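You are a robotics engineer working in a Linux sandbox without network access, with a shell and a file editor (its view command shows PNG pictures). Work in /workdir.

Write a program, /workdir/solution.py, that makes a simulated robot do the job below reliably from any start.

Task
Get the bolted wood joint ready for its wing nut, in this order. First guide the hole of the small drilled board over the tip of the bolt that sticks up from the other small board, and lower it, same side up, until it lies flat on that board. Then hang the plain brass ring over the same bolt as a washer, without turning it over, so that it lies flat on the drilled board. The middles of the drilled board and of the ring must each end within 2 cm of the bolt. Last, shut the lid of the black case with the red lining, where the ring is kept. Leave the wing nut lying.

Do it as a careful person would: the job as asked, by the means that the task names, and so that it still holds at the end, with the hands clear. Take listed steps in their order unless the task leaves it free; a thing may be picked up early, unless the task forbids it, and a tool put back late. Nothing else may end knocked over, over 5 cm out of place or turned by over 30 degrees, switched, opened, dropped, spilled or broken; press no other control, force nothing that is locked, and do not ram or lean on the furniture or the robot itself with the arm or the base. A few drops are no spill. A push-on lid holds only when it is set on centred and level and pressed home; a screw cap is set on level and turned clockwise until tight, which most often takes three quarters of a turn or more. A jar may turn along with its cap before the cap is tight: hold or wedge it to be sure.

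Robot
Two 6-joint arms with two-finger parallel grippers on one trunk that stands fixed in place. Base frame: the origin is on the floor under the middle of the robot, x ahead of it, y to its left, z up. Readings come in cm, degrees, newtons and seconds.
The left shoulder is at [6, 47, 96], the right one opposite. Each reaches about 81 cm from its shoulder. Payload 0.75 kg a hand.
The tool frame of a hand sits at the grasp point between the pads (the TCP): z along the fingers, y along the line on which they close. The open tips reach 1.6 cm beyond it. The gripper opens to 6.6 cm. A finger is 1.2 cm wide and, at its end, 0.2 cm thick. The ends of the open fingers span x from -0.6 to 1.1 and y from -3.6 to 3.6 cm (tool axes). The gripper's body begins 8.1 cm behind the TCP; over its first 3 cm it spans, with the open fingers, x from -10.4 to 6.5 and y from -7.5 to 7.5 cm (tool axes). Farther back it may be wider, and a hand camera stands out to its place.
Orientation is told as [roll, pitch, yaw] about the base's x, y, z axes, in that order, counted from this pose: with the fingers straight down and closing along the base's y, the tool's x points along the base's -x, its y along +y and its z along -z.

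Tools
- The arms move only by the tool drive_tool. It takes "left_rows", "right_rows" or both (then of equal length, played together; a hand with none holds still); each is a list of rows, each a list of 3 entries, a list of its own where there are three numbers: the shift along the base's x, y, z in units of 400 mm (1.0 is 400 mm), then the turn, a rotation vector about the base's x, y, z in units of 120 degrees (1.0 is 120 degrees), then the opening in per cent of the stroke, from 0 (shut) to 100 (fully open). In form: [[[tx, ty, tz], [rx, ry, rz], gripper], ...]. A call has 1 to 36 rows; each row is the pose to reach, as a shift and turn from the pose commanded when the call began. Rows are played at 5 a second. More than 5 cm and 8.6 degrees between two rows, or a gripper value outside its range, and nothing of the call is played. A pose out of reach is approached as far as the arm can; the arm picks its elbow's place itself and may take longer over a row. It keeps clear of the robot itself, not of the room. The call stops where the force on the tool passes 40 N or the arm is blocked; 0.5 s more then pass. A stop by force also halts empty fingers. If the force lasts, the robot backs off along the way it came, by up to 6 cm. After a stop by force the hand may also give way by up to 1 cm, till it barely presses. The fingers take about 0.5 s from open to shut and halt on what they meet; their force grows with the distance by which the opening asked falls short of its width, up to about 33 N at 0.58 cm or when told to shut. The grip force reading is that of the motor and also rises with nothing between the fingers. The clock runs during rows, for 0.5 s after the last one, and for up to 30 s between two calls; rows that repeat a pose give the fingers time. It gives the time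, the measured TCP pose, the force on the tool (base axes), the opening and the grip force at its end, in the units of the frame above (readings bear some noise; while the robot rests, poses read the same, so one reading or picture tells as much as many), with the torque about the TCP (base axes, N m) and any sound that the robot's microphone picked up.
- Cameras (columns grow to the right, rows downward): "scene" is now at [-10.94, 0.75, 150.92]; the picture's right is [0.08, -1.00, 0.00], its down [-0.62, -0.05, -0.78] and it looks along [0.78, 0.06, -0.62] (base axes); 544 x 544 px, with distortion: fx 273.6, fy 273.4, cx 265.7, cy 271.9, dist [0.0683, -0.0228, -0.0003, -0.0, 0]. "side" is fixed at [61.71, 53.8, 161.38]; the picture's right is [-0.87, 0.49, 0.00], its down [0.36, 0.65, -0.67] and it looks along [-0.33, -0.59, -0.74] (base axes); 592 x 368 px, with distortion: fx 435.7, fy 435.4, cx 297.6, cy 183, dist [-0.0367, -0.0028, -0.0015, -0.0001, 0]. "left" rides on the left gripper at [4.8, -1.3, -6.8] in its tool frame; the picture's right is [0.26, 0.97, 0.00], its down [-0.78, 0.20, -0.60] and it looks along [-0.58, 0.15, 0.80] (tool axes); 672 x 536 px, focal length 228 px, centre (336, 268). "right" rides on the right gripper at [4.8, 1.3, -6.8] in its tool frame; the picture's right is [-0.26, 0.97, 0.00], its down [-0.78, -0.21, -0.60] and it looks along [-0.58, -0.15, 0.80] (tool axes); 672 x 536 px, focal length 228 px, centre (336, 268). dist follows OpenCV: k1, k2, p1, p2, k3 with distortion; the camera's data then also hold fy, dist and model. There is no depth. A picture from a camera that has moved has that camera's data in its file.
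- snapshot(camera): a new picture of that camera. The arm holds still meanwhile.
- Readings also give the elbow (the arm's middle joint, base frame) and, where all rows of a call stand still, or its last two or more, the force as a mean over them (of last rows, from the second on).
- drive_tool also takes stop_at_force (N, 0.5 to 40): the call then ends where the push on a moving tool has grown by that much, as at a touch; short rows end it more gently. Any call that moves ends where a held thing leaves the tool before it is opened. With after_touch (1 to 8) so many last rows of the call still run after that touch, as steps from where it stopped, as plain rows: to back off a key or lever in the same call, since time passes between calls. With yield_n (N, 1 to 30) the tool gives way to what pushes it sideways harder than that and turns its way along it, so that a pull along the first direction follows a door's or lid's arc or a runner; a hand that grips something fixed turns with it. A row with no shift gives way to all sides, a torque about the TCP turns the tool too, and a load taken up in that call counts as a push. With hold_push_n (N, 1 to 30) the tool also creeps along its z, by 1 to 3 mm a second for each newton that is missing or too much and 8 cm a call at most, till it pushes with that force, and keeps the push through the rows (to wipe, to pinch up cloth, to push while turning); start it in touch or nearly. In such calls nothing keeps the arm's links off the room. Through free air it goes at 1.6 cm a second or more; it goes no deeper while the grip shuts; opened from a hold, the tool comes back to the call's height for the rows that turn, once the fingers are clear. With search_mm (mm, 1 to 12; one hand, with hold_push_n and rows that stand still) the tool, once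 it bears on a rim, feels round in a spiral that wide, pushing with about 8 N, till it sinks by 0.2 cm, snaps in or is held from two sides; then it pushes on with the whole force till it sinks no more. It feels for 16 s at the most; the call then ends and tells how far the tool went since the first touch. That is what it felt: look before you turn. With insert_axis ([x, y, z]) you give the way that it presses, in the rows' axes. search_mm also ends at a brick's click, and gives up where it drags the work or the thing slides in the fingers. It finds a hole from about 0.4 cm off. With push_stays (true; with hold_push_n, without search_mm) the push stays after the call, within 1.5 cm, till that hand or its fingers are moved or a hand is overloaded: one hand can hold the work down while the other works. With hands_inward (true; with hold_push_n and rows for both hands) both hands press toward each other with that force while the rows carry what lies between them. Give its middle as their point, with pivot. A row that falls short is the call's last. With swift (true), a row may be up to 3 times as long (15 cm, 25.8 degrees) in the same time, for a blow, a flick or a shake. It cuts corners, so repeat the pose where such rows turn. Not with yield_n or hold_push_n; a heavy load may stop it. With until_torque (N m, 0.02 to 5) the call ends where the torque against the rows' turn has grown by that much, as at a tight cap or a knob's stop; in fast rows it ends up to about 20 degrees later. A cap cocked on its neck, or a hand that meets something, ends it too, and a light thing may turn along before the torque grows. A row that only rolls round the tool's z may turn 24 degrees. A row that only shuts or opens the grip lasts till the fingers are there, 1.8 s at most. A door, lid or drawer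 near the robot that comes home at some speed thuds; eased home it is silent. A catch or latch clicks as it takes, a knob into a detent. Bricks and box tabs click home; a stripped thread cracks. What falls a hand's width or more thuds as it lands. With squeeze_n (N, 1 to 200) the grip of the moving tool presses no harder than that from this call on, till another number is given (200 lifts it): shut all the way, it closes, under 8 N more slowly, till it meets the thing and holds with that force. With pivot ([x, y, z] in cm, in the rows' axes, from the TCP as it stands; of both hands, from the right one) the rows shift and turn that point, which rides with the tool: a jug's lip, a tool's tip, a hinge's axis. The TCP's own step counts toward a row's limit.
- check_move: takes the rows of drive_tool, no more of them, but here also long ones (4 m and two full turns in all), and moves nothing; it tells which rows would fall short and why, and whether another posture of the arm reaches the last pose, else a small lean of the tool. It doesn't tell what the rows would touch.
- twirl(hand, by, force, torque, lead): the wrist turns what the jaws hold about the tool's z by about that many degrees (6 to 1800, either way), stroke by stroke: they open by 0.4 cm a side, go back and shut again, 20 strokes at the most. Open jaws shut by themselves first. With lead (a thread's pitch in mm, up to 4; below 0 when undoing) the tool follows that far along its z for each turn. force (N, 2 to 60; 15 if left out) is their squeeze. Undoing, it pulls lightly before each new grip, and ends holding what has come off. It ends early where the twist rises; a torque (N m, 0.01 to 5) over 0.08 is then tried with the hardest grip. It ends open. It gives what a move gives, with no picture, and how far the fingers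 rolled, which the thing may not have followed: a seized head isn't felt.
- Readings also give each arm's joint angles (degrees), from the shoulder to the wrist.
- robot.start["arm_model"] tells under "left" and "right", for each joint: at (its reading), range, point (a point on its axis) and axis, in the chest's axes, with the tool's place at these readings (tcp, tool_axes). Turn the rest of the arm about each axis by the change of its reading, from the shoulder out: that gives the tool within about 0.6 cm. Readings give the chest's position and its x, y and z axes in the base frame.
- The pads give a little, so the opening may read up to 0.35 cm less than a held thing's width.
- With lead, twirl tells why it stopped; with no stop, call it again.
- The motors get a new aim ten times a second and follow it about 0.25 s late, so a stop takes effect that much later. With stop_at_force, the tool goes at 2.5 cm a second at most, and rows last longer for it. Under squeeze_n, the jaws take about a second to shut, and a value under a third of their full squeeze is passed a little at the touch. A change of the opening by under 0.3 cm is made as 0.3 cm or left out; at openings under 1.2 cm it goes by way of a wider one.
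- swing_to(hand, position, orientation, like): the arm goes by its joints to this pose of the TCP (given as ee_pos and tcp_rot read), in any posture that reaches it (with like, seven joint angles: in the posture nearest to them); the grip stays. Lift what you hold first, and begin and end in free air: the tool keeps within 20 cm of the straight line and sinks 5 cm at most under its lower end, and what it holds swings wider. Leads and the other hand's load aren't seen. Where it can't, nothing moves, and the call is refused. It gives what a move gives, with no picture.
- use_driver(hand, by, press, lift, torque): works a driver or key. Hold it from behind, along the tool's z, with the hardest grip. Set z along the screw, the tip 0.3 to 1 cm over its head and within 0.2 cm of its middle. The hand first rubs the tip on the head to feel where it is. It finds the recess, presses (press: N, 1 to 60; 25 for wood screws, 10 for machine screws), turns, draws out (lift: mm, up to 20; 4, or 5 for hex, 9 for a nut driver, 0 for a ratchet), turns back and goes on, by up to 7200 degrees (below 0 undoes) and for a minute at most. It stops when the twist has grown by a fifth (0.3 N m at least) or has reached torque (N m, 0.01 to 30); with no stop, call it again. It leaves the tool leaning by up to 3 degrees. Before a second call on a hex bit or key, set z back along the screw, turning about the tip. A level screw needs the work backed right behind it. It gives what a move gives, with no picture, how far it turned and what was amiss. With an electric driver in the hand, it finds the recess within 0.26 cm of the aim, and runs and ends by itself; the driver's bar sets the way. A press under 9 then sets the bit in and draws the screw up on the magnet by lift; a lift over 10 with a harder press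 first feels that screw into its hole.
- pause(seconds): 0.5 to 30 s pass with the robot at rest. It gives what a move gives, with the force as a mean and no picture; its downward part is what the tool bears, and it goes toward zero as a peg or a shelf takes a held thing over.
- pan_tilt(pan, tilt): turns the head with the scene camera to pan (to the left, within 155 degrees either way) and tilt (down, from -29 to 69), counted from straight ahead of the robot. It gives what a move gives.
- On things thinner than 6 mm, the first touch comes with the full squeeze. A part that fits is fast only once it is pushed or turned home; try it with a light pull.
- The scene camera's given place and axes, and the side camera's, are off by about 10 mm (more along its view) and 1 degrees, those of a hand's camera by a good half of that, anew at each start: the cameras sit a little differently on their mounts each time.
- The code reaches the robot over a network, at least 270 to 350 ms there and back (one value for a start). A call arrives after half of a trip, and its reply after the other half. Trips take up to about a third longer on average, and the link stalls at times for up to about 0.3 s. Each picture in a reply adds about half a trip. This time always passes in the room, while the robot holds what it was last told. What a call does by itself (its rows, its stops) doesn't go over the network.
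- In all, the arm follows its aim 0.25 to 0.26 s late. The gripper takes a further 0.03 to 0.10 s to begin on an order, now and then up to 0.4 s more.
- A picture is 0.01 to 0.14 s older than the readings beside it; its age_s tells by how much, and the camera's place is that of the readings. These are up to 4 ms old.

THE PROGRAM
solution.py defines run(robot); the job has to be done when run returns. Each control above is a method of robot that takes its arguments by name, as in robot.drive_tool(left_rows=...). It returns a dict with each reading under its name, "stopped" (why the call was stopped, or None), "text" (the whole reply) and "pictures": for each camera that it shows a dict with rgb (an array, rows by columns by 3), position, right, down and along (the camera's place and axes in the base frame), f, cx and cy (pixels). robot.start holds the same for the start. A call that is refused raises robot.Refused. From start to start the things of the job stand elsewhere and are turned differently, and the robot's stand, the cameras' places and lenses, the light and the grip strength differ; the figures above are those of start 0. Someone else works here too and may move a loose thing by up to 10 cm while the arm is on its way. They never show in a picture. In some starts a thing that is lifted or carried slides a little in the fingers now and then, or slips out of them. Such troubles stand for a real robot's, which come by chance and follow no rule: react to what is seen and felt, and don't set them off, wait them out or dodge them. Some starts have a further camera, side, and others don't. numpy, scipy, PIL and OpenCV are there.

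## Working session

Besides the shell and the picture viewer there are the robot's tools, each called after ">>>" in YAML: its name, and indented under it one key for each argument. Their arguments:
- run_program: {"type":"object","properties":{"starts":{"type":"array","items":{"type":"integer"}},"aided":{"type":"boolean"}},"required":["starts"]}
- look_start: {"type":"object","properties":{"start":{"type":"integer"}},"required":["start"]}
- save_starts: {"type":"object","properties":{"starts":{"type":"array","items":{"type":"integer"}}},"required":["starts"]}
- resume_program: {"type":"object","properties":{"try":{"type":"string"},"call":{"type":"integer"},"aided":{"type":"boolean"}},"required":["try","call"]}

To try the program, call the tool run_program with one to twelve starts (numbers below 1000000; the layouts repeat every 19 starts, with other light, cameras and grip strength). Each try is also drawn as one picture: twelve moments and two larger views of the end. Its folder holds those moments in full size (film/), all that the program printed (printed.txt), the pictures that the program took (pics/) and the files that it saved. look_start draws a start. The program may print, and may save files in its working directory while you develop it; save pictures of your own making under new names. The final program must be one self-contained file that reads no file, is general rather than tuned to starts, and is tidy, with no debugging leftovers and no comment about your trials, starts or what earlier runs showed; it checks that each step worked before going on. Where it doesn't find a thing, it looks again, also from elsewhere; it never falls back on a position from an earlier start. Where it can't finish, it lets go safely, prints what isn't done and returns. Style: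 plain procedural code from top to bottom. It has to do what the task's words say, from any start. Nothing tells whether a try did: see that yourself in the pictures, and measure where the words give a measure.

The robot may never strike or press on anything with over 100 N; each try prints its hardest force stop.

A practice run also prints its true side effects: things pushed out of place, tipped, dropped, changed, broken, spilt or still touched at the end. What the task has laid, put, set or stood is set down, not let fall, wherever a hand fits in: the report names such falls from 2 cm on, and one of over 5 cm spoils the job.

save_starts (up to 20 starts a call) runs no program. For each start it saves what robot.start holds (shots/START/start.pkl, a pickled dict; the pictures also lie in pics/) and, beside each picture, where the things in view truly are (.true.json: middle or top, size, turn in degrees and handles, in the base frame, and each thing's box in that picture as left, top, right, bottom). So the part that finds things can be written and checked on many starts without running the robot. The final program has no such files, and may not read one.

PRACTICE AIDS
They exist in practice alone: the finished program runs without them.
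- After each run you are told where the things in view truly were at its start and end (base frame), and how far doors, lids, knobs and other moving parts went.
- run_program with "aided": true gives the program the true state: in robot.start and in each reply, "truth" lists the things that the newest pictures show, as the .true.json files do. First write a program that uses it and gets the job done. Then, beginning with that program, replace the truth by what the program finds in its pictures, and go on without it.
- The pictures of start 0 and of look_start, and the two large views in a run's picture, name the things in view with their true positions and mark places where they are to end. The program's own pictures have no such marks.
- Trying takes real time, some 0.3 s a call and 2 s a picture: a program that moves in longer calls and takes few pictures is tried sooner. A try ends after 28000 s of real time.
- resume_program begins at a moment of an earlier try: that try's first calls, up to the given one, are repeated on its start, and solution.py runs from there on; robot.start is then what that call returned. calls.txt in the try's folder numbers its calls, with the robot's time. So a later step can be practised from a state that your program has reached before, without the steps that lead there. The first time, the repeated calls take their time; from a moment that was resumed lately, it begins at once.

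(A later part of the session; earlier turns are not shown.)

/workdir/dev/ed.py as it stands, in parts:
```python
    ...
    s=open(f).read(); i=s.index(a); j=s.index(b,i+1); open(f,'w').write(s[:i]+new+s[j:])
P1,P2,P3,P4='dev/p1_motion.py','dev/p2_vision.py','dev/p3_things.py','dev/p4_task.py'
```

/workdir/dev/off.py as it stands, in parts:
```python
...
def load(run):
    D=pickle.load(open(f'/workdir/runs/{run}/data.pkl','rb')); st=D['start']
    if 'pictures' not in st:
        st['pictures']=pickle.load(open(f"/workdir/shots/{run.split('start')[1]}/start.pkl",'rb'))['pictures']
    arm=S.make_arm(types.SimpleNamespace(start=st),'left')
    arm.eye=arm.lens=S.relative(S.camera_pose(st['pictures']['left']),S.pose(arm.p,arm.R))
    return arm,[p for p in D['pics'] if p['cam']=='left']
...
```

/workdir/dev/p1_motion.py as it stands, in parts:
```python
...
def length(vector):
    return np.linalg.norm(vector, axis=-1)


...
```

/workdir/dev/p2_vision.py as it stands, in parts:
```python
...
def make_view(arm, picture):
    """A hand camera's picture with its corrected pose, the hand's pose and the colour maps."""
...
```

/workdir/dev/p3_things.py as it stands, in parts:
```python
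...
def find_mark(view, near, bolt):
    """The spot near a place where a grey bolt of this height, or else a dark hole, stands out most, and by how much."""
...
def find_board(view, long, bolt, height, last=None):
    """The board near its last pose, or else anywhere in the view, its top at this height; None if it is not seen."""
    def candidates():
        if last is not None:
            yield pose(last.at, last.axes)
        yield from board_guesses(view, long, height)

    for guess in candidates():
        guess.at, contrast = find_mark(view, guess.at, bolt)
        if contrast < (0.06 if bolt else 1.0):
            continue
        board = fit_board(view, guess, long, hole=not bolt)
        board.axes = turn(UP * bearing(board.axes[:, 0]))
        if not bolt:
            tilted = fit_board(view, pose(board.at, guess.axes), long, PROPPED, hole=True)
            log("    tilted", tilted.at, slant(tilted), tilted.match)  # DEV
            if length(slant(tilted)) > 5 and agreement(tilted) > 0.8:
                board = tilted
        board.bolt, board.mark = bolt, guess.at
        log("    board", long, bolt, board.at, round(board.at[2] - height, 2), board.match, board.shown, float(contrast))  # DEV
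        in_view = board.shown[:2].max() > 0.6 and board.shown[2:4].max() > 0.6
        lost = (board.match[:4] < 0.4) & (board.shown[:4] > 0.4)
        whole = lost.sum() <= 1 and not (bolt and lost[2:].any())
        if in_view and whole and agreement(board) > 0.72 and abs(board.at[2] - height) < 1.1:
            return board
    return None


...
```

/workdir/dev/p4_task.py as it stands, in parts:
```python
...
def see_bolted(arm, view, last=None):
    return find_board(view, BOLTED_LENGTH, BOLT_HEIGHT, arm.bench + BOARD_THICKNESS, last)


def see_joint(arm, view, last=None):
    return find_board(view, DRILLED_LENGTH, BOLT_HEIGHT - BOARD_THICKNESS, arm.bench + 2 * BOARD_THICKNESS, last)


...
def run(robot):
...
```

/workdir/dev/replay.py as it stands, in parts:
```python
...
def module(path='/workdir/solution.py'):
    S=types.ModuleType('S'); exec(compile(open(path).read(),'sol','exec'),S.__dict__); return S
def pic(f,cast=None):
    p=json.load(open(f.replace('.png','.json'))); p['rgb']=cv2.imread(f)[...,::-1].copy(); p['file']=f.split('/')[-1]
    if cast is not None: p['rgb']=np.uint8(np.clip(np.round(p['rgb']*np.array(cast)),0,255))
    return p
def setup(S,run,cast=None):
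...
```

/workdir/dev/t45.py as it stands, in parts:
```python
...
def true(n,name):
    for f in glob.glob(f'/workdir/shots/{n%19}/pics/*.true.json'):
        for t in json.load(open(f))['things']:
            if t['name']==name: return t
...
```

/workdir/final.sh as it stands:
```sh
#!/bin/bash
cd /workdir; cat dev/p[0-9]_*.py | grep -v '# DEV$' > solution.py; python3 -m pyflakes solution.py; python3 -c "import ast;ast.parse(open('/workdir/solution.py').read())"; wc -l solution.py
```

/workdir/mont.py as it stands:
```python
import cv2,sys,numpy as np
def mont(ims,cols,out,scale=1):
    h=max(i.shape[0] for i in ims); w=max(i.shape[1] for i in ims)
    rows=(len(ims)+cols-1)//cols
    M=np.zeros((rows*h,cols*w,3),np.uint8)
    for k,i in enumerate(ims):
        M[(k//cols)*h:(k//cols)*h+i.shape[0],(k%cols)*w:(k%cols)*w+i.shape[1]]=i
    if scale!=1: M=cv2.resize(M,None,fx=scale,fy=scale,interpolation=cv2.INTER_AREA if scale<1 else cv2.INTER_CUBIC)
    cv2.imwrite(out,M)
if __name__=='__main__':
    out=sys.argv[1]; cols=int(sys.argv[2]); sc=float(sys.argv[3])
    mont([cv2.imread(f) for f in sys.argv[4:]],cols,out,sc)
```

```bash
cd /workdir/dev && cat > t55.py <<'E'
from replay import *
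import multiprocessing as mp
cv2.setNumThreads(1)
def one(run):
    S=module()
    try: arm,P=setup(S,run)
    except Exception as e: return []
    P=[pic(f) for f in sorted(glob.glob(f'/workdir/runs/{run}/pics/*_left.png'))[1:]]
    n=int(run.split('start')[1]); T={}
    for f in glob.glob(f'/workdir/shots/{n%19}/pics/*.true.json'):
        for t in json.load(open(f))['things']: T[t['name']]=np.array(t['centre'])
    out=[]; B=T['board with bolt']; prev=0; done=False
    for k,p in enumerate(P[7:]):
        arm.opening=4.9
        h=np.array(p['position'])
        d=S.length((h-B)[:2])
        if 10<h[1]-B[1]<17 and abs(h[0]-B[0])<6 and 96<h[2]<101 and not done:
            v=S.make_view(arm,p); b=S.see_bolted(arm,v)
            if b is not None and S.length((b.at-B)[:2])<2.5: out.append((run,p['file'],'side',round(float(S.find_mark(v,b.mark,0)[1]),2)))
        elif d<9 and 100<h[2]<104 and prev<100 and not done:
            arm.opening=6.6
            v=S.make_view(arm,p); b=S.see_joint(arm,v)
            if b is not None and S.length((b.at-B)[:2])<2.5:
                out.append((run,p['file'],'joint',round(float(S.find_mark(v,b.mark,0)[1]),2))); done=True
        prev=h[2]
    return out
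if __name__=='__main__':
    runs=[r.split('/')[-1] for r in sorted(glob.glob('/workdir/runs/0*')) if r.split('/')[-1][:3] in ('028','032','033','039','047','048','052')]
    with mp.Pool() as pool: R=sum(pool.map(one,runs),[])
    for kind in ('side','joint'):
        t=sorted([r for r in R if r[2]==kind],key=lambda r:-r[3]); print(kind,len(t),np.percentile([r[3] for r in t],[0,50,90]),t[:6])
E
OMP_NUM_THREADS=1 OPENBLAS_NUM_THREADS=1 timeout 570 python t55.py
```

```text
side 47 [0.38 0.53 0.64] [('048_start141', '034_left.png', 'side', 0.69), ('048_start143', '032_left.png', 'side', 0.69), ('039_start122', '031_left.png', 'side', 0.67), ('032_start84', '044_left.png', 'side', 0.66), ('052_start160', '032_left.png', 'side', 0.65), ('033_start96', '031_left.png', 'side', 0.63)]
joint 82 [0.37 0.62 0.71] [('033_start94', '067_left.png', 'joint', 0.77), ('047_start136', '072_left.png', 'joint', 0.77), ('052_start151', '056_left.png', 'joint', 0.77), ('028_start58', '074_left.png', 'joint', 0.75), ('052_start155', '049_left.png', 'joint', 0.75), ('028_start71', '065_left.png', 'joint', 0.72)]
```

```bash
cd /workdir && python - <<'E'
p='dev/p3_things.py'
s=open(p).read()
old='''        if contrast < (0.06 if bolt else 1.0):
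            continue
'''
new='''        if contrast < (0.06 if bolt else 1.0):
            continue
        if bolt and find_mark(view, guess.at, 0)[1] > 1.1:   # an empty hole, not a bolt
            continue
'''
assert s.count(old)==1
open(p,'w').write(s.replace(old,new))
E
./final.sh 2>/dev/null; diff dev/final_052.txt solution.py; cp solution.py dev/final_053.txt; cd dev; OMP_NUM_THREADS=1 OPENBLAS_NUM_THREADS=1 timeout 570 python t54.py
```

```text
1182 solution.py
512a513,514
>         if bolt and find_mark(view, guess.at, 0)[1] > 1.1:   # an empty hole, not a bolt
>             continue
84 Counter({(False, 'none'): 172, (True, 'true'): 137, (True, 'none'): 115, (False, 'true'): 78, (False, 'other'): 2})
true bolt contrast [0.06 0.07 0.09 0.25] hole contrast [0.45 0.7  0.79 0.87]
('028_start73', '019_left.png', 4, 'other', 0.29, 0.46, 1.17, [1.0, 1.0, 1.0, 0.0], [0.83, 0.92, 1.0, 0.0], -0.19)
('047_start130', '019_left.png', 4, 'other', 0.304, 0.39, 1.12, [1.0, 0.91, 1.0, 0.0], [0.83, 0.92, 1.0, 0.0], 0.13)
```

>>> run_program:
  starts: [162,163,164,165,166,167,168,169,170,171,172,173]

```text
start 162: the program ran to its end; ended at 184 s after 108 calls; force stops 0; side effects: none; picture: runs/053_start162/film.png
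truly, at the start (base frame, cm): drilled board middle [44.2, 18.6, 80.9], turned -90.0 degrees; board with bolt middle [47.0, 3.2, 83.1], turned -7.0 degrees; brass ring middle [42.9, -15.3, 85.4], turned -90.0 degrees; red-lined case lid middle [57.7, -20.4, 92.2], turned to 104.0 degrees (shut 0.0, open 104.0); cleaner spray trigger middle [46.7, -35.1, 102.6], turned to -0.0 degrees (shut 0.0, open 22.0); buffing pad middle [42.9, -15.3, 82.9], turned -90.0 degrees; weed control spray trigger middle [55.9, -34.5, 102.6], turned to -0.0 degrees (shut 0.0, open 22.0); cleaner spray bottle middle [44.3, -37.8, 93.5], turned -132.0 degrees; red-lined case middle [47.0, -19.8, 82.5], turned -93.0 degrees; coiled black cable middle [48.8, -23.4, 81.6]; weed control spray bottle middle [53.5, -37.2, 93.5], turned -132.0 degrees; glue bottle cap middle [35.8, -53.3, 91.1], turned -150.0 degrees; glue bottle middle [35.8, -53.3, 86.2], turned -150.0 degrees; small screwdriver middle [57.7, 26.2, 82.0], turned -2.0 degrees; wing nut middle [62.0, 8.0, 81.0], turned -90.0 degrees
truly, at the end (base frame, cm): drilled board middle [47.1, 3.5, 82.8], turned -109.0 degrees; board with bolt middle [47.0, 3.5, 83.1], turned -7.0 degrees; brass ring middle [47.2, 3.5, 84.2], turned -76.0 degrees; red-lined case lid middle [46.9, -19.8, 86.2], turned to -0.0 degrees (shut 0.0, open 104.0); buffing pad middle [42.8, -15.4, 82.9], turned -90.0 degrees; cleaner spray trigger middle [46.7, -35.1, 102.6], turned to -0.0 degrees (shut 0.0, open 22.0); red-lined case middle [47.0, -19.8, 82.5], turned -93.0 degrees; coiled black cable middle [48.8, -23.5, 81.6]; cleaner spray bottle middle [44.3, -37.8, 93.5], turned -132.0 degrees; weed control spray trigger middle [55.9, -34.5, 102.6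], turned to -0.0 degrees (shut 0.0, open 22.0); weed control spray bottle middle [53.5, -37.2, 93.5], turned -132.0 degrees; small screwdriver middle [57.7, 26.2, 82.0], turned -2.0 degrees; wing nut middle [62.0, 8.0, 81.0], turned -90.0 degrees; pliers handle middle [53.7, 28.6, 80.4], turned to 0.0 degrees (shut 0.0, open 30.0); pliers middle [53.5, 30.5, 80.4], turned -12.0 degrees; bent chrome tube middle [62.6, 25.3, 81.1], turned -106.0 degrees
truly, parts that move: red-lined case lid turns from 0 (shut) to 104 (open) degrees: 104 at the start, -0 to 104 on the way, -0 at the end; cleaner spray trigger turns from 0 (shut) to 22 (open) degrees: -0 at the start, -0 to -0 on the way, -0 at the end; weed control spray trigger turns from 0 (shut) to 22 (open) degrees: -0 at the start, -0 to -0 on the way, -0 at the end; pliers handle turns from 0 (shut) to 30 (open) degrees: 0 at the start, 0 to 0 on the way, 0 at the end; parts organiser lid turns from 0 (shut) to 92 (open) degrees: -0 at the start, -0 to -0 on the way, -0 at the end; smoked plastic case lid turns from 0 (shut) to 100 (open) degrees: -0 at the start, -0 to -0 on the way, -0 at the end; clear storage box lid turns from 0 (shut) to 100 (open) degrees: -0 at the start, -0 to -0 on the way, -0 at the end

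start 163: the program ran to its end; ended at 176 s after 99 calls; force stops 0; side effects: none; picture: runs/053_start163/film.png
truly, at the start (base frame, cm): drilled board middle [38.6, 25.2, 80.9], turned -90.0 degrees; board with bolt middle [41.0, 10.3, 83.1], turned 103.0 degrees; brass ring middle [37.9, -10.3, 85.4], turned -90.0 degrees; red-lined case lid middle [52.7, -15.4, 92.2], turned to 104.0 degrees (shut 0.0, open 104.0); cleaner spray trigger middle [41.7, -30.1, 102.6], turned to -0.0 degrees (shut 0.0, open 22.0); buffing pad middle [37.9, -10.3, 82.9], turned -90.0 degrees; weed control spray trigger middle [50.9, -29.5, 102.6], turned to -0.0 degrees (shut 0.0, open 22.0); cleaner spray bottle middle [39.3, -32.8, 93.5], turned -132.0 degrees; red-lined case middle [42.0, -14.8, 82.5], turned -93.0 degrees; coiled black cable middle [43.8, -18.4, 81.6]; weed control spray bottle middle [48.5, -32.2, 93.5], turned -132.0 degrees; glue bottle cap middle [30.8, -48.3, 91.1], turned -150.0 degrees; wing nut middle [57.0, 13.0, 81.0], turned -90.0 degrees; small screwdriver middle [52.7, 31.2, 82.0], turned -2.0 degrees; smoked plastic case lid middle [69.9, -12.1, 104.3], turned to -0.0 degrees (shut 0.0, open 100.0); glue bottle middle [30.8, -48.3, 86.2], turned -150.0 degrees
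truly, at the end (base frame, cm): drilled board middle [41.0, 10.3, 82.8], turned -109.0 degrees; board with bolt middle [40.9, 10.2, 83.1], turned 103.0 degrees; brass ring middle [41.2, 10.1, 84.2], turned -70.0 degrees; red-lined case lid middle [42.0, -14.8, 86.2], turned to -0.0 degrees (shut 0.0, open 104.0); buffing pad middle [37.9, -10.3, 82.9], turned -90.0 degrees; cleaner spray trigger middle [41.7, -30.1, 102.6], turned to -0.0 degrees (shut 0.0, open 22.0); red-lined case middle [42.1, -14.8, 82.5], turned -93.0 degrees; coiled black cable middle [43.8, -18.4, 81.6]; cleaner spray bottle middle [39.3, -32.8, 93.5], turned -132.0 degrees; weed control spray bottle middle [48.5, -32.2, 93.5], turned -132.0 degrees; small screwdriver middle [52.7, 31.2, 82.0], turned -2.0 degrees; wing nut middle [57.0, 13.0, 81.0], turned -90.0 degrees; 50 mm bolt middle [59.9, -16.6, 80.9], turned -75.0 degrees; pliers handle middle [48.7, 33.6, 80.4], turned to 0.0 degrees (shut 0.0, open 30.0); pliers middle [48.5, 35.5, 80.4], turned -12.0 degrees; 50 mm bolt middle [62.9, -16.4, 80.9], turned -115.0 degrees
truly, parts that move: red-lined case lid turns from 0 (shut) to 104 (open) degrees: 104 at the start, -0 to 104 on the way, -0 at the end; cleaner spray trigger turns from 0 (shut) to 22 (open) degrees: -0 at the start, -0 to -0 on the way, -0 at the end; weed control spray trigger turns from 0 (shut) to 22 (open) degrees: -0 at the start, -0 to -0 on the way, -0 at the end; smoked plastic case lid turns from 0 (shut) to 100 (open) degrees: -0 at the start, -0 to -0 on the way, -0 at the end; pliers handle turns from 0 (shut) to 30 (open) degrees: 0 at the start, 0 to 0 on the way, 0 at the end; clear storage box lid turns from 0 (shut) to 100 (open) degrees: -0 at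 the start, -0 to -0 on the way, -0 at the end; parts organiser lid turns from 0 (shut) to 92 (open) degrees: -0 at the start, -0 to -0 on the way, -0 at the end

start 164: the program ran to its end; ended at 173 s after 100 calls; force stops 0; side effects: none; picture: runs/053_start164/film.png
truly, at the start (base frame, cm): drilled board middle [38.7, 23.9, 80.9], turned -90.0 degrees; board with bolt middle [42.4, 7.1, 83.1], turned -72.0 degrees; brass ring middle [37.9, -10.3, 85.4], turned -90.0 degrees; red-lined case lid middle [52.7, -15.4, 92.2], turned to 104.0 degrees (shut 0.0, open 104.0); cleaner spray trigger middle [41.7, -30.1, 102.6], turned to -0.0 degrees (shut 0.0, open 22.0); weed control spray trigger middle [50.9, -29.5, 102.6], turned to -0.0 degrees (shut 0.0, open 22.0); buffing pad middle [37.9, -10.3, 82.9], turned -90.0 degrees; cleaner spray bottle middle [39.3, -32.8, 93.5], turned -132.0 degrees; red-lined case middle [42.0, -14.8, 82.5], turned -93.0 degrees; coiled black cable middle [43.8, -18.4, 81.6]; weed control spray bottle middle [48.5, -32.2, 93.5], turned -132.0 degrees; wing nut middle [57.0, 13.0, 81.0], turned -90.0 degrees; small screwdriver middle [52.7, 31.2, 82.0], turned -2.0 degrees; glue bottle cap middle [30.8, -48.3, 91.1], turned -150.0 degrees; smoked plastic case lid middle [69.9, -12.2, 104.3], turned to -0.0 degrees (shut 0.0, open 100.0)
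truly, at the end (base frame, cm): drilled board middle [42.5, 6.5, 82.8], turned -113.0 degrees; board with bolt middle [42.5, 6.6, 83.1], turned -72.0 degrees; brass ring middle [42.6, 6.4, 84.2], turned -73.0 degrees; red-lined case lid middle [42.1, -14.8, 86.2], turned to -0.0 degrees (shut 0.0, open 104.0); buffing pad middle [38.0, -10.3, 82.9], turned -90.0 degrees; cleaner spray trigger middle [41.7, -30.1, 102.6], turned to -0.0 degrees (shut 0.0, open 22.0); red-lined case middle [42.1, -14.8, 82.5], turned -93.0 degrees; coiled black cable middle [43.9, -18.4, 81.6]; cleaner spray bottle middle [39.3, -32.8, 93.5], turned -132.0 degrees; weed control spray trigger middle [50.9, -29.5, 102.6], turned to -0.0 degrees (shut 0.0, open 22.0); weed control spray bottle middle [48.5, -32.2, 93.5], turned -132.0 degrees; small screwdriver middle [52.7, 31.2, 82.0], turned -2.0 degrees; wing nut middle [57.0, 13.0, 81.0], turned -90.0 degrees; pliers handle middle [48.7, 33.6, 80.4], turned to 0.0 degrees (shut 0.0, open 30.0); pliers middle [48.5, 35.5, 80.4], turned -12.0 degrees; bent chrome tube middle [57.7, 30.3, 81.1], turned -106.0 degrees
truly, parts that move: red-lined case lid turns from 0 (shut) to 104 (open) degrees: 104 at the start, -0 to 104 on the way, -0 at the end; cleaner spray trigger turns from 0 (shut) to 22 (open) degrees: -0 at the start, -0 to -0 on the way, -0 at the end; weed control spray trigger turns from 0 (shut) to 22 (open) degrees: -0 at the start, -0 to -0 on the way, -0 at the end; smoked plastic case lid turns from 0 (shut) to 100 (open) degrees: -0 at the start, -0 to -0 on the way, -0 at the end; pliers handle turns from 0 (shut) to 30 (open) degrees: 0 at the start, 0 to 0 on the way, 0 at the end; parts organiser lid turns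 from 0 (shut) to 92 (open) degrees: -0 at the start, -0 to -0 on the way, -0 at the end; clear storage box lid turns from 0 (shut) to 100 (open) degrees: -0 at the start, -0 to -0 on the way, -0 at the end

start 165: the program ran to its end; ended at 183 s after 99 calls; force stops 0; side effects: none; picture: runs/053_start165/film.png
truly, at the start (base frame, cm): drilled board middle [39.1, 20.9, 80.9], turned -90.0 degrees; board with bolt middle [45.7, 10.2, 83.1], turned -33.0 degrees; brass ring middle [37.9, -10.3, 85.4], turned -90.0 degrees; red-lined case lid middle [52.7, -15.4, 92.2], turned to 104.0 degrees (shut 0.0, open 104.0); cleaner spray trigger middle [41.7, -30.1, 102.6], turned to -0.0 degrees (shut 0.0, open 22.0); weed control spray trigger middle [50.9, -29.5, 102.6], turned to -0.0 degrees (shut 0.0, open 22.0); cleaner spray bottle middle [39.3, -32.8, 93.5], turned -132.0 degrees; buffing pad middle [37.9, -10.3, 82.9], turned -90.0 degrees; weed control spray bottle middle [48.5, -32.2, 93.5], turned -132.0 degrees; red-lined case middle [42.0, -14.8, 82.5], turned -93.0 degrees; coiled black cable middle [43.8, -18.4, 81.6]; glue bottle cap middle [30.8, -48.3, 91.1], turned -150.0 degrees; glue bottle middle [30.8, -48.3, 86.2], turned -150.0 degrees; smoked plastic case lid middle [69.9, -12.1, 104.3], turned to -0.0 degrees (shut 0.0, open 100.0); smoked plastic case middle [70.0, -12.1, 101.0], turned -90.0 degrees; putty tin middle [41.3, -53.5, 90.8], turned -150.0 degrees
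truly, at the end (base frame, cm): drilled board middle [45.7, 10.2, 82.8], turned -107.0 degrees; board with bolt middle [45.6, 10.2, 83.1], turned -33.0 degrees; brass ring middle [45.9, 10.1, 84.2], turned -67.0 degrees; red-lined case lid middle [42.1, -14.7, 86.2], turned to -0.0 degrees (shut 0.0, open 104.0); buffing pad middle [38.0, -10.2, 82.9], turned -90.0 degrees; cleaner spray trigger middle [41.7, -30.1, 102.6], turned to -0.0 degrees (shut 0.0, open 22.0); red-lined case middle [42.1, -14.7, 82.5], turned -93.0 degrees; coiled black cable middle [43.9, -18.4, 81.6]; weed control spray trigger middle [50.9, -29.5, 102.6], turned to -0.0 degrees (shut 0.0, open 22.0); cleaner spray bottle middle [39.3, -32.8, 93.5], turned -132.0 degrees; weed control spray bottle middle [48.5, -32.2, 93.5], turned -132.0 degrees; small screwdriver middle [52.7, 31.2, 82.0], turned -2.0 degrees; wing nut middle [57.0, 13.0, 81.0], turned -90.0 degrees; pliers handle middle [48.7, 33.6, 80.4], turned to 0.0 degrees (shut 0.0, open 30.0); pliers middle [48.5, 35.5, 80.4], turned -12.0 degrees; bent chrome tube middle [57.6, 30.3, 81.1], turned -106.0 degrees
truly, parts that move: red-lined case lid turns from 0 (shut) to 104 (open) degrees: 104 at the start, 0 to 104 on the way, -0 at the end; cleaner spray trigger turns from 0 (shut) to 22 (open) degrees: -0 at the start, -0 to -0 on the way, -0 at the end; weed control spray trigger turns from 0 (shut) to 22 (open) degrees: -0 at the start, -0 to -0 on the way, -0 at the end; smoked plastic case lid turns from 0 (shut) to 100 (open) degrees: -0 at the start, -0 to -0 on the way, -0 at the end; pliers handle turns from 0 (shut) to 30 (open) degrees: 0 at the start, 0 to 0 on the way, 0 at the end; oilstone box lid turns from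 0 (shut) to 108 (open) degrees: 108 at the start, 108 to 108 on the way, 108 at the end; parts organiser lid turns from 0 (shut) to 92 (open) degrees: -0 at the start, -0 to -0 on the way, -0 at the end; clear storage box lid turns from 0 (shut) to 100 (open) degrees: -0 at the start, -0 to -0 on the way, -0 at the end

start 166: the program ran to its end; ended at 191 s after 114 calls; force stops 0; side effects: none; picture: runs/053_start166/film.png
truly, at the start (base frame, cm): drilled board middle [42.0, 21.2, 80.9], turned -90.0 degrees; board with bolt middle [43.1, 7.4, 83.1], turned -95.0 degrees; brass ring middle [37.9, -10.3, 85.4], turned -90.0 degrees; red-lined case lid middle [52.7, -15.4, 92.2], turned to 104.0 degrees (shut 0.0, open 104.0); cleaner spray trigger middle [41.7, -30.1, 102.6], turned to -0.0 degrees (shut 0.0, open 22.0); weed control spray trigger middle [50.9, -29.5, 102.6], turned to -0.0 degrees (shut 0.0, open 22.0); cleaner spray bottle middle [39.3, -32.8, 93.5], turned -132.0 degrees; buffing pad middle [37.9, -10.3, 82.9], turned -90.0 degrees; weed control spray bottle middle [48.5, -32.2, 93.5], turned -132.0 degrees; red-lined case middle [42.0, -14.8, 82.5], turned -93.0 degrees; coiled black cable middle [43.8, -18.4, 81.6]; glue bottle cap middle [30.8, -48.3, 91.1], turned -150.0 degrees; glue bottle middle [30.8, -48.3, 86.2], turned -150.0 degrees; smoked plastic case lid middle [69.9, -12.1, 104.3], turned to -0.0 degrees (shut 0.0, open 100.0); smoked plastic case middle [70.0, -12.1, 101.0], turned -90.0 degrees; wing nut middle [57.0, 13.0, 81.0], turned -90.0 degrees
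truly, at the end (base frame, cm): drilled board middle [42.9, 7.7, 82.8], turned -110.0 degrees; board with bolt middle [42.9, 7.7, 83.1], turned -95.0 degrees; brass ring middle [43.1, 7.6, 84.2], turned -71.0 degrees; red-lined case lid middle [41.9, -14.8, 86.2], turned to -0.0 degrees (shut 0.0, open 104.0); buffing pad middle [37.9, -10.4, 82.9], turned -90.0 degrees; cleaner spray trigger middle [41.7, -30.1, 102.6], turned to -0.0 degrees (shut 0.0, open 22.0); red-lined case middle [42.0, -14.8, 82.5], turned -93.0 degrees; coiled black cable middle [43.8, -18.5, 81.6]; weed control spray trigger middle [50.9, -29.5, 102.6], turned to -0.0 degrees (shut 0.0, open 22.0); cleaner spray bottle middle [39.3, -32.8, 93.5], turned -132.0 degrees; weed control spray bottle middle [48.5, -32.2, 93.5], turned -132.0 degrees; small screwdriver middle [52.7, 31.2, 82.0], turned -2.0 degrees; wing nut middle [57.0, 13.0, 81.0], turned -90.0 degrees; pliers handle middle [48.7, 33.6, 80.4], turned to 0.0 degrees (shut 0.0, open 30.0); pliers middle [48.5, 35.5, 80.4], turned -12.0 degrees; bent chrome tube middle [57.6, 30.3, 81.1], turned -106.0 degrees
truly, parts that move: red-lined case lid turns from 0 (shut) to 104 (open) degrees: 104 at the start, -0 to 104 on the way, -0 at the end; cleaner spray trigger turns from 0 (shut) to 22 (open) degrees: -0 at the start, -0 to -0 on the way, -0 at the end; weed control spray trigger turns from 0 (shut) to 22 (open) degrees: -0 at the start, -0 to -0 on the way, -0 at the end; smoked plastic case lid turns from 0 (shut) to 100 (open) degrees: -0 at the start, -0 to -0 on the way, -0 at the end; pliers handle turns from 0 (shut) to 30 (open) degrees: 0 at the start, 0 to 0 on the way, 0 at the end; parts organiser lid turns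 from 0 (shut) to 92 (open) degrees: -0 at the start, -0 to -0 on the way, -0 at the end; clear storage box lid turns from 0 (shut) to 100 (open) degrees: -0 at the start, -0 to -0 on the way, -0 at the end
mount_board: the thing slipped out of the fingers
check_board: the drilled board is not on the bolt

start 167: the program ran to its end; ended at 201 s after 121 calls; force stops 0; side effects: none; picture: runs/053_start167/film.png
truly, at the start (base frame, cm): drilled board middle [53.3, 19.4, 80.9], turned -90.0 degrees; board with bolt middle [41.2, 5.6, 83.1], turned 93.0 degrees; brass ring middle [37.9, -10.3, 85.4], turned -90.0 degrees; red-lined case lid middle [52.7, -15.4, 92.2], turned to 104.0 degrees (shut 0.0, open 104.0); cleaner spray trigger middle [41.7, -30.1, 102.6], turned to -0.0 degrees (shut 0.0, open 22.0); weed control spray trigger middle [50.9, -29.5, 102.6], turned to -0.0 degrees (shut 0.0, open 22.0); cleaner spray bottle middle [39.3, -32.8, 93.5], turned -132.0 degrees; buffing pad middle [37.9, -10.3, 82.9], turned -90.0 degrees; weed control spray bottle middle [48.5, -32.2, 93.5], turned -132.0 degrees; red-lined case middle [42.0, -14.8, 82.5], turned -93.0 degrees; coiled black cable middle [43.8, -18.4, 81.6]; glue bottle cap middle [30.8, -48.3, 91.1], turned -150.0 degrees; smoked plastic case lid middle [69.9, -12.2, 104.3], turned to -0.0 degrees (shut 0.0, open 100.0); wing nut middle [57.0, 13.0, 81.0], turned -90.0 degrees; glue bottle middle [30.8, -48.3, 86.2], turned -150.0 degrees; smoked plastic case middle [70.0, -12.2, 101.0], turned -90.0 degrees
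truly, at the end (base frame, cm): drilled board middle [41.4, 5.8, 82.8], turned -113.0 degrees; board with bolt middle [41.3, 5.9, 83.1], turned 93.0 degrees; brass ring middle [41.6, 5.9, 84.2], turned -73.0 degrees; red-lined case lid middle [42.1, -14.7, 86.2], turned to -0.0 degrees (shut 0.0, open 104.0); buffing pad middle [38.1, -10.1, 82.9], turned -90.0 degrees; cleaner spray trigger middle [41.7, -30.1, 102.6], turned to -0.0 degrees (shut 0.0, open 22.0); red-lined case middle [42.1, -14.7, 82.5], turned -93.0 degrees; coiled black cable middle [43.9, -18.4, 81.6]; cleaner spray bottle middle [39.3, -32.8, 93.5], turned -132.0 degrees; weed control spray bottle middle [48.5, -32.2, 93.5], turned -132.0 degrees; small screwdriver middle [52.7, 31.2, 82.0], turned -2.0 degrees; 50 mm bolt middle [59.9, -16.6, 80.9], turned -75.0 degrees; 40 mm bolt middle [59.7, -6.8, 80.9], turned -75.0 degrees; wing nut middle [57.0, 13.0, 81.0], turned -90.0 degrees; pliers handle middle [48.7, 33.6, 80.4], turned to 0.0 degrees (shut 0.0, open 30.0); pliers middle [48.5, 35.5, 80.4], turned -12.0 degrees
truly, parts that move: red-lined case lid turns from 0 (shut) to 104 (open) degrees: 104 at the start, -0 to 104 on the way, -0 at the end; cleaner spray trigger turns from 0 (shut) to 22 (open) degrees: -0 at the start, -0 to -0 on the way, -0 at the end; weed control spray trigger turns from 0 (shut) to 22 (open) degrees: -0 at the start, -0 to -0 on the way, -0 at the end; smoked plastic case lid turns from 0 (shut) to 100 (open) degrees: -0 at the start, -0 to -0 on the way, -0 at the end; pliers handle turns from 0 (shut) to 30 (open) degrees: 0 at the start, 0 to 0 on the way, 0 at the end; oilstone box lid turns from 0 (shut) to 108 (open) degrees: 108 at the start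, 108 to 108 on the way, 108 at the end; clear storage box lid turns from 0 (shut) to 100 (open) degrees: -0 at the start, -0 to -0 on the way, -0 at the end; parts organiser lid turns from 0 (shut) to 92 (open) degrees: -0 at the start, -0 to -0 on the way, -0 at the end

start 168: the program ran to its end; ended at 176 s after 101 calls; force stops 0; side effects: none; picture: runs/053_start168/film.png
truly, at the start (base frame, cm): drilled board middle [41.4, 18.5, 80.9], turned -90.0 degrees; board with bolt middle [42.4, 2.9, 83.1], turned 176.0 degrees; brass ring middle [37.9, -10.3, 85.4], turned -90.0 degrees; red-lined case lid middle [52.7, -15.4, 92.2], turned to 104.0 degrees (shut 0.0, open 104.0); cleaner spray trigger middle [41.7, -30.1, 102.6], turned to -0.0 degrees (shut 0.0, open 22.0); buffing pad middle [37.9, -10.3, 82.9], turned -90.0 degrees; weed control spray trigger middle [50.9, -29.5, 102.6], turned to -0.0 degrees (shut 0.0, open 22.0); cleaner spray bottle middle [39.3, -32.8, 93.5], turned -132.0 degrees; red-lined case middle [42.0, -14.8, 82.5], turned -93.0 degrees; coiled black cable middle [43.8, -18.4, 81.6]; weed control spray bottle middle [48.5, -32.2, 93.5], turned -132.0 degrees; glue bottle cap middle [30.8, -48.3, 91.1], turned -150.0 degrees; wing nut middle [57.0, 13.0, 81.0], turned -90.0 degrees; small screwdriver middle [52.7, 31.2, 82.0], turned -2.0 degrees; glue bottle middle [30.8, -48.3, 86.2], turned -150.0 degrees; smoked plastic case lid middle [69.9, -12.2, 104.3], turned to -0.0 degrees (shut 0.0, open 100.0)
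truly, at the end (base frame, cm): drilled board middle [42.4, 2.7, 82.8], turned -105.0 degrees; board with bolt middle [42.3, 2.7, 83.1], turned 176.0 degrees; brass ring middle [42.3, 2.8, 84.2], turned -75.0 degrees; red-lined case lid middle [42.0, -14.8, 86.2], turned to -0.0 degrees (shut 0.0, open 104.0); buffing pad middle [37.9, -10.3, 82.9], turned -90.0 degrees; cleaner spray trigger middle [41.7, -30.1, 102.6], turned to -0.0 degrees (shut 0.0, open 22.0); red-lined case middle [42.1, -14.8, 82.5], turned -93.0 degrees; coiled black cable middle [43.9, -18.4, 81.6]; weed control spray trigger middle [50.9, -29.5, 102.6], turned to -0.0 degrees (shut 0.0, open 22.0); cleaner spray bottle middle [39.3, -32.8, 93.5], turned -132.0 degrees; weed control spray bottle middle [48.5, -32.2, 93.5], turned -132.0 degrees; small screwdriver middle [52.7, 31.2, 82.0], turned -2.0 degrees; wing nut middle [57.0, 13.0, 81.0], turned -90.0 degrees; pliers handle middle [48.7, 33.6, 80.4], turned to 0.0 degrees (shut 0.0, open 30.0); pliers middle [48.5, 35.5, 80.4], turned -12.0 degrees; bent chrome tube middle [57.7, 30.3, 81.1], turned -106.0 degrees
truly, parts that move: red-lined case lid turns from 0 (shut) to 104 (open) degrees: 104 at the start, -0 to 104 on the way, -0 at the end; cleaner spray trigger turns from 0 (shut) to 22 (open) degrees: -0 at the start, -0 to -0 on the way, -0 at the end; weed control spray trigger turns from 0 (shut) to 22 (open) degrees: -0 at the start, -0 to -0 on the way, -0 at the end; smoked plastic case lid turns from 0 (shut) to 100 (open) degrees: -0 at the start, -0 to -0 on the way, -0 at the end; pliers handle turns from 0 (shut) to 30 (open) degrees: 0 at the start, 0 to 0 on the way, 0 at the end; parts organiser lid turns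 from 0 (shut) to 92 (open) degrees: -0 at the start, -0 to -0 on the way, -0 at the end; clear storage box lid turns from 0 (shut) to 100 (open) degrees: -0 at the start, -0 to -0 on the way, -0 at the end

start 169: the program ran to its end; ended at 189 s after 110 calls; force stops 0; side effects: none; picture: runs/053_start169/film.png
truly, at the start (base frame, cm): drilled board middle [45.7, 23.2, 80.9], turned -90.0 degrees; board with bolt middle [51.9, 5.9, 83.1], turned -123.0 degrees; brass ring middle [42.9, -10.3, 85.4], turned -90.0 degrees; red-lined case lid middle [57.7, -15.4, 92.2], turned to 104.0 degrees (shut 0.0, open 104.0); cleaner spray trigger middle [46.7, -30.1, 102.6], turned to -0.0 degrees (shut 0.0, open 22.0); weed control spray trigger middle [55.9, -29.5, 102.6], turned to -0.0 degrees (shut 0.0, open 22.0); cleaner spray bottle middle [44.3, -32.8, 93.5], turned -132.0 degrees; buffing pad middle [42.9, -10.3, 82.9], turned -90.0 degrees; red-lined case middle [47.0, -14.8, 82.5], turned -93.0 degrees; coiled black cable middle [48.8, -18.4, 81.6]; weed control spray bottle middle [53.5, -32.2, 93.5], turned -132.0 degrees; glue bottle cap middle [35.8, -48.3, 91.1], turned -150.0 degrees; glue bottle middle [35.8, -48.3, 86.2], turned -150.0 degrees; putty tin middle [46.3, -53.5, 90.8], turned -150.0 degrees
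truly, at the end (base frame, cm): drilled board middle [51.8, 6.0, 82.8], turned -121.0 degrees; board with bolt middle [51.7, 6.0, 83.1], turned -122.0 degrees; brass ring middle [52.2, 5.9, 84.2], turned -71.0 degrees; red-lined case lid middle [47.1, -14.7, 86.2], turned to -0.0 degrees (shut 0.0, open 104.0); buffing pad middle [43.0, -10.2, 82.9], turned -90.0 degrees; cleaner spray trigger middle [46.7, -30.1, 102.6], turned to -0.0 degrees (shut 0.0, open 22.0); red-lined case middle [47.1, -14.7, 82.5], turned -93.0 degrees; coiled black cable middle [48.9, -18.3, 81.6]; cleaner spray bottle middle [44.3, -32.8, 93.5], turned -132.0 degrees; weed control spray trigger middle [55.9, -29.5, 102.6], turned to -0.0 degrees (shut 0.0, open 22.0); weed control spray bottle middle [53.5, -32.2, 93.5], turned -132.0 degrees; small screwdriver middle [57.7, 31.2, 82.0], turned -2.0 degrees; wing nut middle [62.0, 13.0, 81.0], turned -90.0 degrees; pliers handle middle [53.7, 33.6, 80.4], turned to 0.0 degrees (shut 0.0, open 30.0); pliers middle [53.5, 35.5, 80.4], turned -12.0 degrees; bent chrome tube middle [62.6, 30.3, 81.1], turned -106.0 degrees
truly, parts that move: red-lined case lid turns from 0 (shut) to 104 (open) degrees: 104 at the start, -0 to 104 on the way, -0 at the end; cleaner spray trigger turns from 0 (shut) to 22 (open) degrees: -0 at the start, -0 to -0 on the way, -0 at the end; weed control spray trigger turns from 0 (shut) to 22 (open) degrees: -0 at the start, -0 to -0 on the way, -0 at the end; pliers handle turns from 0 (shut) to 30 (open) degrees: 0 at the start, 0 to 0 on the way, 0 at the end; oilstone box lid turns from 0 (shut) to 108 (open) degrees: 108 at the start, 108 to 108 on the way, 108 at the end; parts organiser lid turns from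 0 (shut) to 92 (open) degrees: -0 at the start, -0 to -0 on the way, -0 at the end; smoked plastic case lid turns from 0 (shut) to 100 (open) degrees: -0 at the start, -0 to -0 on the way, -0 at the end; clear storage box lid turns from 0 (shut) to 100 (open) degrees: -0 at the start, -0 to -0 on the way, -0 at the end
mount_board: the thing slipped out of the fingers
check_board: the drilled board is not on the bolt

start 170: the program ran to its end; ended at 181 s after 105 calls; force stops 0; side effects: none; picture: runs/053_start170/film.png
truly, at the start (base frame, cm): drilled board middle [46.2, 18.5, 80.9], turned -90.0 degrees; board with bolt middle [47.5, 3.0, 83.1], turned 84.0 degrees; brass ring middle [42.9, -15.3, 85.4], turned -90.0 degrees; red-lined case lid middle [57.7, -20.4, 92.2], turned to 104.0 degrees (shut 0.0, open 104.0); cleaner spray trigger middle [46.7, -35.1, 102.6], turned to -0.0 degrees (shut 0.0, open 22.0); buffing pad middle [42.9, -15.3, 82.9], turned -90.0 degrees; weed control spray trigger middle [55.9, -34.5, 102.6], turned to -0.0 degrees (shut 0.0, open 22.0); cleaner spray bottle middle [44.3, -37.8, 93.5], turned -132.0 degrees; red-lined case middle [47.0, -19.8, 82.5], turned -93.0 degrees; coiled black cable middle [48.8, -23.4, 81.6]; weed control spray bottle middle [53.5, -37.2, 93.5], turned -132.0 degrees; glue bottle cap middle [35.8, -53.3, 91.1], turned -150.0 degrees; small screwdriver middle [57.7, 26.2, 82.0], turned -2.0 degrees; glue bottle middle [35.8, -53.3, 86.2], turned -150.0 degrees; wing nut middle [62.0, 8.0, 81.0], turned -90.0 degrees
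truly, at the end (base frame, cm): drilled board middle [47.4, 3.0, 82.8], turned -110.0 degrees; board with bolt middle [47.4, 3.1, 83.1], turned 84.0 degrees; brass ring middle [48.5, 2.5, 84.2], turned -74.0 degrees; red-lined case lid middle [47.1, -19.7, 86.2], turned to -0.0 degrees (shut 0.0, open 104.0); buffing pad middle [43.1, -15.1, 82.9], turned -90.0 degrees; cleaner spray trigger middle [46.7, -35.1, 102.6], turned to -0.0 degrees (shut 0.0, open 22.0); red-lined case middle [47.1, -19.7, 82.5], turned -93.0 degrees; coiled black cable middle [48.9, -23.3, 81.6]; weed control spray trigger middle [55.9, -34.5, 102.6], turned to -0.0 degrees (shut 0.0, open 22.0); cleaner spray bottle middle [44.3, -37.8, 93.5], turned -132.0 degrees; weed control spray bottle middle [53.5, -37.2, 93.5], turned -132.0 degrees; small screwdriver middle [57.7, 26.2, 82.0], turned -2.0 degrees; wing nut middle [62.0, 8.0, 81.0], turned -90.0 degrees; pliers handle middle [53.7, 28.6, 80.4], turned to 0.0 degrees (shut 0.0, open 30.0); pliers middle [53.5, 30.5, 80.4], turned -12.0 degrees; bent chrome tube middle [62.6, 25.3, 81.1], turned -106.0 degrees
truly, parts that move: red-lined case lid turns from 0 (shut) to 104 (open) degrees: 104 at the start, -0 to 104 on the way, -0 at the end; cleaner spray trigger turns from 0 (shut) to 22 (open) degrees: -0 at the start, -0 to -0 on the way, -0 at the end; weed control spray trigger turns from 0 (shut) to 22 (open) degrees: -0 at the start, -0 to -0 on the way, -0 at the end; pliers handle turns from 0 (shut) to 30 (open) degrees: 0 at the start, 0 to 0 on the way, 0 at the end; oilstone box lid turns from 0 (shut) to 108 (open) degrees: 108 at the start, 108 to 108 on the way, 108 at the end; parts organiser lid turns from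 0 (shut) to 92 (open) degrees: -0 at the start, -0 to -0 on the way, -0 at the end; smoked plastic case lid turns from 0 (shut) to 100 (open) degrees: -0 at the start, -0 to -0 on the way, -0 at the end; clear storage box lid turns from 0 (shut) to 100 (open) degrees: -0 at the start, -0 to -0 on the way, -0 at the end

start 171: the program ran to its end; ended at 174 s after 98 calls; force stops 0; side effects: none; picture: runs/053_start171/film.png
truly, at the start (base frame, cm): drilled board middle [39.1, 24.4, 80.9], turned -90.0 degrees; board with bolt middle [44.4, 6.4, 83.1], turned 22.0 degrees; brass ring middle [37.9, -10.3, 85.4], turned -90.0 degrees; red-lined case lid middle [52.7, -15.4, 92.2], turned to 104.0 degrees (shut 0.0, open 104.0); cleaner spray trigger middle [41.7, -30.1, 102.6], turned to -0.0 degrees (shut 0.0, open 22.0); buffing pad middle [37.9, -10.3, 82.9], turned -90.0 degrees; weed control spray trigger middle [50.9, -29.5, 102.6], turned to -0.0 degrees (shut 0.0, open 22.0); cleaner spray bottle middle [39.3, -32.8, 93.5], turned -132.0 degrees; red-lined case middle [42.0, -14.8, 82.5], turned -93.0 degrees; coiled black cable middle [43.8, -18.4, 81.6]; weed control spray bottle middle [48.5, -32.2, 93.5], turned -132.0 degrees; glue bottle cap middle [30.8, -48.3, 91.1], turned -150.0 degrees; wing nut middle [57.0, 13.0, 81.0], turned -90.0 degrees; small screwdriver middle [52.7, 31.2, 82.0], turned -2.0 degrees; smoked plastic case lid middle [69.9, -12.2, 104.3], turned to -0.0 degrees (shut 0.0, open 100.0); glue bottle middle [30.8, -48.3, 86.2], turned -150.0 degrees
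truly, at the end (base frame, cm): drilled board middle [44.4, 6.7, 82.8], turned -111.0 degrees; board with bolt middle [44.4, 6.7, 83.1], turned 22.0 degrees; brass ring middle [44.5, 6.7, 84.2], turned -71.0 degrees; red-lined case lid middle [41.9, -14.8, 86.2], turned to -0.0 degrees (shut 0.0, open 104.0); cleaner spray trigger middle [41.7, -30.1, 102.6], turned to -0.0 degrees (shut 0.0, open 22.0); buffing pad middle [37.8, -10.4, 82.9], turned -90.0 degrees; red-lined case middle [41.9, -14.9, 82.5], turned -93.0 degrees; coiled black cable middle [43.7, -18.5, 81.6]; cleaner spray bottle middle [39.3, -32.8, 93.5], turned -132.0 degrees; weed control spray trigger middle [50.9, -29.5, 102.6], turned to -0.0 degrees (shut 0.0, open 22.0); weed control spray bottle middle [48.5, -32.2, 93.5], turned -132.0 degrees; small screwdriver middle [52.7, 31.2, 82.0], turned -2.0 degrees; wing nut middle [57.0, 13.0, 81.0], turned -90.0 degrees; pliers handle middle [48.7, 33.6, 80.4], turned to 0.0 degrees (shut 0.0, open 30.0); 50 mm bolt middle [59.9, -16.6, 80.9], turned -75.0 degrees; 40 mm bolt middle [59.7, -6.8, 80.9], turned -75.0 degrees
truly, parts that move: red-lined case lid turns from 0 (shut) to 104 (open) degrees: 104 at the start, -0 to 104 on the way, -0 at the end; cleaner spray trigger turns from 0 (shut) to 22 (open) degrees: -0 at the start, -0 to -0 on the way, -0 at the end; weed control spray trigger turns from 0 (shut) to 22 (open) degrees: -0 at the start, -0 to -0 on the way, -0 at the end; smoked plastic case lid turns from 0 (shut) to 100 (open) degrees: -0 at the start, -0 to -0 on the way, -0 at the end; pliers handle turns from 0 (shut) to 30 (open) degrees: 0 at the start, 0 to 0 on the way, 0 at the end; clear storage box lid turns from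 0 (shut) to 100 (open) degrees: -0 at the start, -0 to -0 on the way, -0 at the end; parts organiser lid turns from 0 (shut) to 92 (open) degrees: -0 at the start, -0 to -0 on the way, -0 at the end

start 172: the program ran to its end; ended at 187 s after 103 calls; force stops 0; side effects: none; picture: runs/053_start172/film.png
truly, at the start (base frame, cm): drilled board middle [44.2, 20.6, 80.9], turned -90.0 degrees; board with bolt middle [49.9, 4.2, 83.1], turned -50.0 degrees; brass ring middle [42.9, -15.3, 85.4], turned -90.0 degrees; red-lined case lid middle [57.7, -20.4, 92.2], turned to 104.0 degrees (shut 0.0, open 104.0); cleaner spray trigger middle [46.7, -35.1, 102.6], turned to -0.0 degrees (shut 0.0, open 22.0); buffing pad middle [42.9, -15.3, 82.9], turned -90.0 degrees; weed control spray trigger middle [55.9, -34.5, 102.6], turned to -0.0 degrees (shut 0.0, open 22.0); cleaner spray bottle middle [44.3, -37.8, 93.5], turned -132.0 degrees; red-lined case middle [47.0, -19.8, 82.5], turned -93.0 degrees; coiled black cable middle [48.8, -23.4, 81.6]; weed control spray bottle middle [53.5, -37.2, 93.5], turned -132.0 degrees; glue bottle cap middle [35.8, -53.3, 91.1], turned -150.0 degrees; small screwdriver middle [57.7, 26.2, 82.0], turned -2.0 degrees; glue bottle middle [35.8, -53.3, 86.2], turned -150.0 degrees; smoked plastic case lid middle [74.9, -17.1, 104.3], turned to -0.0 degrees (shut 0.0, open 100.0)
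truly, at the end (base frame, cm): drilled board middle [49.9, 4.4, 82.8], turned -107.0 degrees; board with bolt middle [49.8, 4.4, 83.1], turned -50.0 degrees; brass ring middle [49.3, 4.1, 84.2], turned -71.0 degrees; red-lined case lid middle [46.9, -20.0, 86.2], turned to -0.0 degrees (shut 0.0, open 104.0); buffing pad middle [42.7, -15.6, 82.9], turned -89.0 degrees; cleaner spray trigger middle [46.7, -35.1, 102.6], turned to -0.0 degrees (shut 0.0, open 22.0); red-lined case middle [46.9, -20.0, 82.5], turned -92.0 degrees; coiled black cable middle [48.7, -23.6, 81.6]; weed control spray trigger middle [55.9, -34.5, 102.6], turned to -0.0 degrees (shut 0.0, open 22.0); cleaner spray bottle middle [44.3, -37.8, 93.5], turned -132.0 degrees; weed control spray bottle middle [53.5, -37.2, 93.5], turned -132.0 degrees; small screwdriver middle [57.7, 26.2, 82.0], turned -2.0 degrees; wing nut middle [62.0, 8.0, 81.0], turned -90.0 degrees; pliers handle middle [53.7, 28.6, 80.4], turned to 0.0 degrees (shut 0.0, open 30.0); pliers middle [53.5, 30.5, 80.4], turned -12.0 degrees; 50 mm bolt middle [67.9, -21.4, 80.9], turned -115.0 degrees
truly, parts that move: red-lined case lid turns from 0 (shut) to 104 (open) degrees: 104 at the start, -0 to 104 on the way, -0 at the end; cleaner spray trigger turns from 0 (shut) to 22 (open) degrees: -0 at the start, -0 to -0 on the way, -0 at the end; weed control spray trigger turns from 0 (shut) to 22 (open) degrees: -0 at the start, -0 to -0 on the way, -0 at the end; smoked plastic case lid turns from 0 (shut) to 100 (open) degrees: -0 at the start, -0 to -0 on the way, -0 at the end; pliers handle turns from 0 (shut) to 30 (open) degrees: 0 at the start, 0 to 0 on the way, 0 at the end; oilstone box lid turns from 0 (shut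) to 108 (open) degrees: 108 at the start, 108 to 108 on the way, 108 at the end; parts organiser lid turns from 0 (shut) to 92 (open) degrees: -0 at the start, -0 to -0 on the way, -0 at the end; clear storage box lid turns from 0 (shut) to 100 (open) degrees: -0 at the start, -0 to -0 on the way, -0 at the end

start 173: the program ran to its end; ended at 195 s after 114 calls; force stops 0; side effects: none; picture: runs/053_start173/film.png
truly, at the start (base frame, cm): drilled board middle [42.2, 16.3, 80.9], turned -90.0 degrees; board with bolt middle [39.2, 4.8, 83.1], turned 30.0 degrees; brass ring middle [37.9, -15.3, 85.4], turned -90.0 degrees; red-lined case lid middle [52.7, -20.4, 92.2], turned to 104.0 degrees (shut 0.0, open 104.0); cleaner spray trigger middle [41.7, -35.1, 102.6], turned to -0.0 degrees (shut 0.0, open 22.0); weed control spray trigger middle [50.9, -34.5, 102.6], turned to -0.0 degrees (shut 0.0, open 22.0); cleaner spray bottle middle [39.3, -37.8, 93.5], turned -132.0 degrees; buffing pad middle [37.9, -15.3, 82.9], turned -90.0 degrees; red-lined case middle [42.0, -19.8, 82.5], turned -93.0 degrees; coiled black cable middle [43.8, -23.4, 81.6]; weed control spray bottle middle [48.5, -37.2, 93.5], turned -132.0 degrees; glue bottle cap middle [30.8, -53.3, 91.1], turned -150.0 degrees; wing nut middle [57.0, 8.0, 81.0], turned -90.0 degrees; small screwdriver middle [52.7, 26.2, 82.0], turned -2.0 degrees; smoked plastic case lid middle [69.9, -17.1, 104.3], turned to -0.0 degrees (shut 0.0, open 100.0); smoked plastic case middle [70.0, -17.1, 101.0], turned -90.0 degrees
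truly, at the end (base frame, cm): drilled board middle [39.2, 5.2, 82.8], turned -115.0 degrees; board with bolt middle [39.3, 5.2, 83.1], turned 30.0 degrees; brass ring middle [39.4, 5.1, 84.2], turned -74.0 degrees; red-lined case lid middle [42.1, -19.8, 86.2], turned to -0.0 degrees (shut 0.0, open 104.0); cleaner spray trigger middle [41.7, -35.1, 102.6], turned to -0.0 degrees (shut 0.0, open 22.0); buffing pad middle [37.9, -15.4, 82.9], turned -90.0 degrees; red-lined case middle [42.1, -19.8, 82.5], turned -93.0 degrees; coiled black cable middle [43.9, -23.5, 81.6]; weed control spray trigger middle [50.9, -34.5, 102.6], turned to -0.0 degrees (shut 0.0, open 22.0); cleaner spray bottle middle [39.3, -37.8, 93.5], turned -132.0 degrees; weed control spray bottle middle [48.5, -37.2, 93.5], turned -132.0 degrees; small screwdriver middle [52.7, 26.2, 82.0], turned -2.0 degrees; wing nut middle [57.0, 8.0, 81.0], turned -90.0 degrees; pliers handle middle [48.7, 28.6, 80.4], turned to 0.0 degrees (shut 0.0, open 30.0); pliers middle [48.5, 30.5, 80.4], turned -12.0 degrees; smoked plastic case middle [70.0, -17.1, 101.0], turned -90.0 degrees
truly, parts that move: red-lined case lid turns from 0 (shut) to 104 (open) degrees: 104 at the start, -0 to 104 on the way, -0 at the end; cleaner spray trigger turns from 0 (shut) to 22 (open) degrees: -0 at the start, -0 to -0 on the way, -0 at the end; weed control spray trigger turns from 0 (shut) to 22 (open) degrees: -0 at the start, -0 to -0 on the way, -0 at the end; smoked plastic case lid turns from 0 (shut) to 100 (open) degrees: -0 at the start, -0 to -0 on the way, -0 at the end; pliers handle turns from 0 (shut) to 30 (open) degrees: 0 at the start, 0 to 0 on the way, 0 at the end; oilstone box lid turns from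 0 (shut) to 108 (open) degrees: 108 at the start, 108 to 108 on the way, 108 at the end; parts organiser lid turns from 0 (shut) to 92 (open) degrees: -0 at the start, -0 to -0 on the way, -0 at the end; clear storage box lid turns from 0 (shut) to 100 (open) degrees: -0 at the start, -0 to -0 on the way, -0 at the end
mount_board: the thing slipped out of the fingers
check_board: the drilled board is not on the bolt
```

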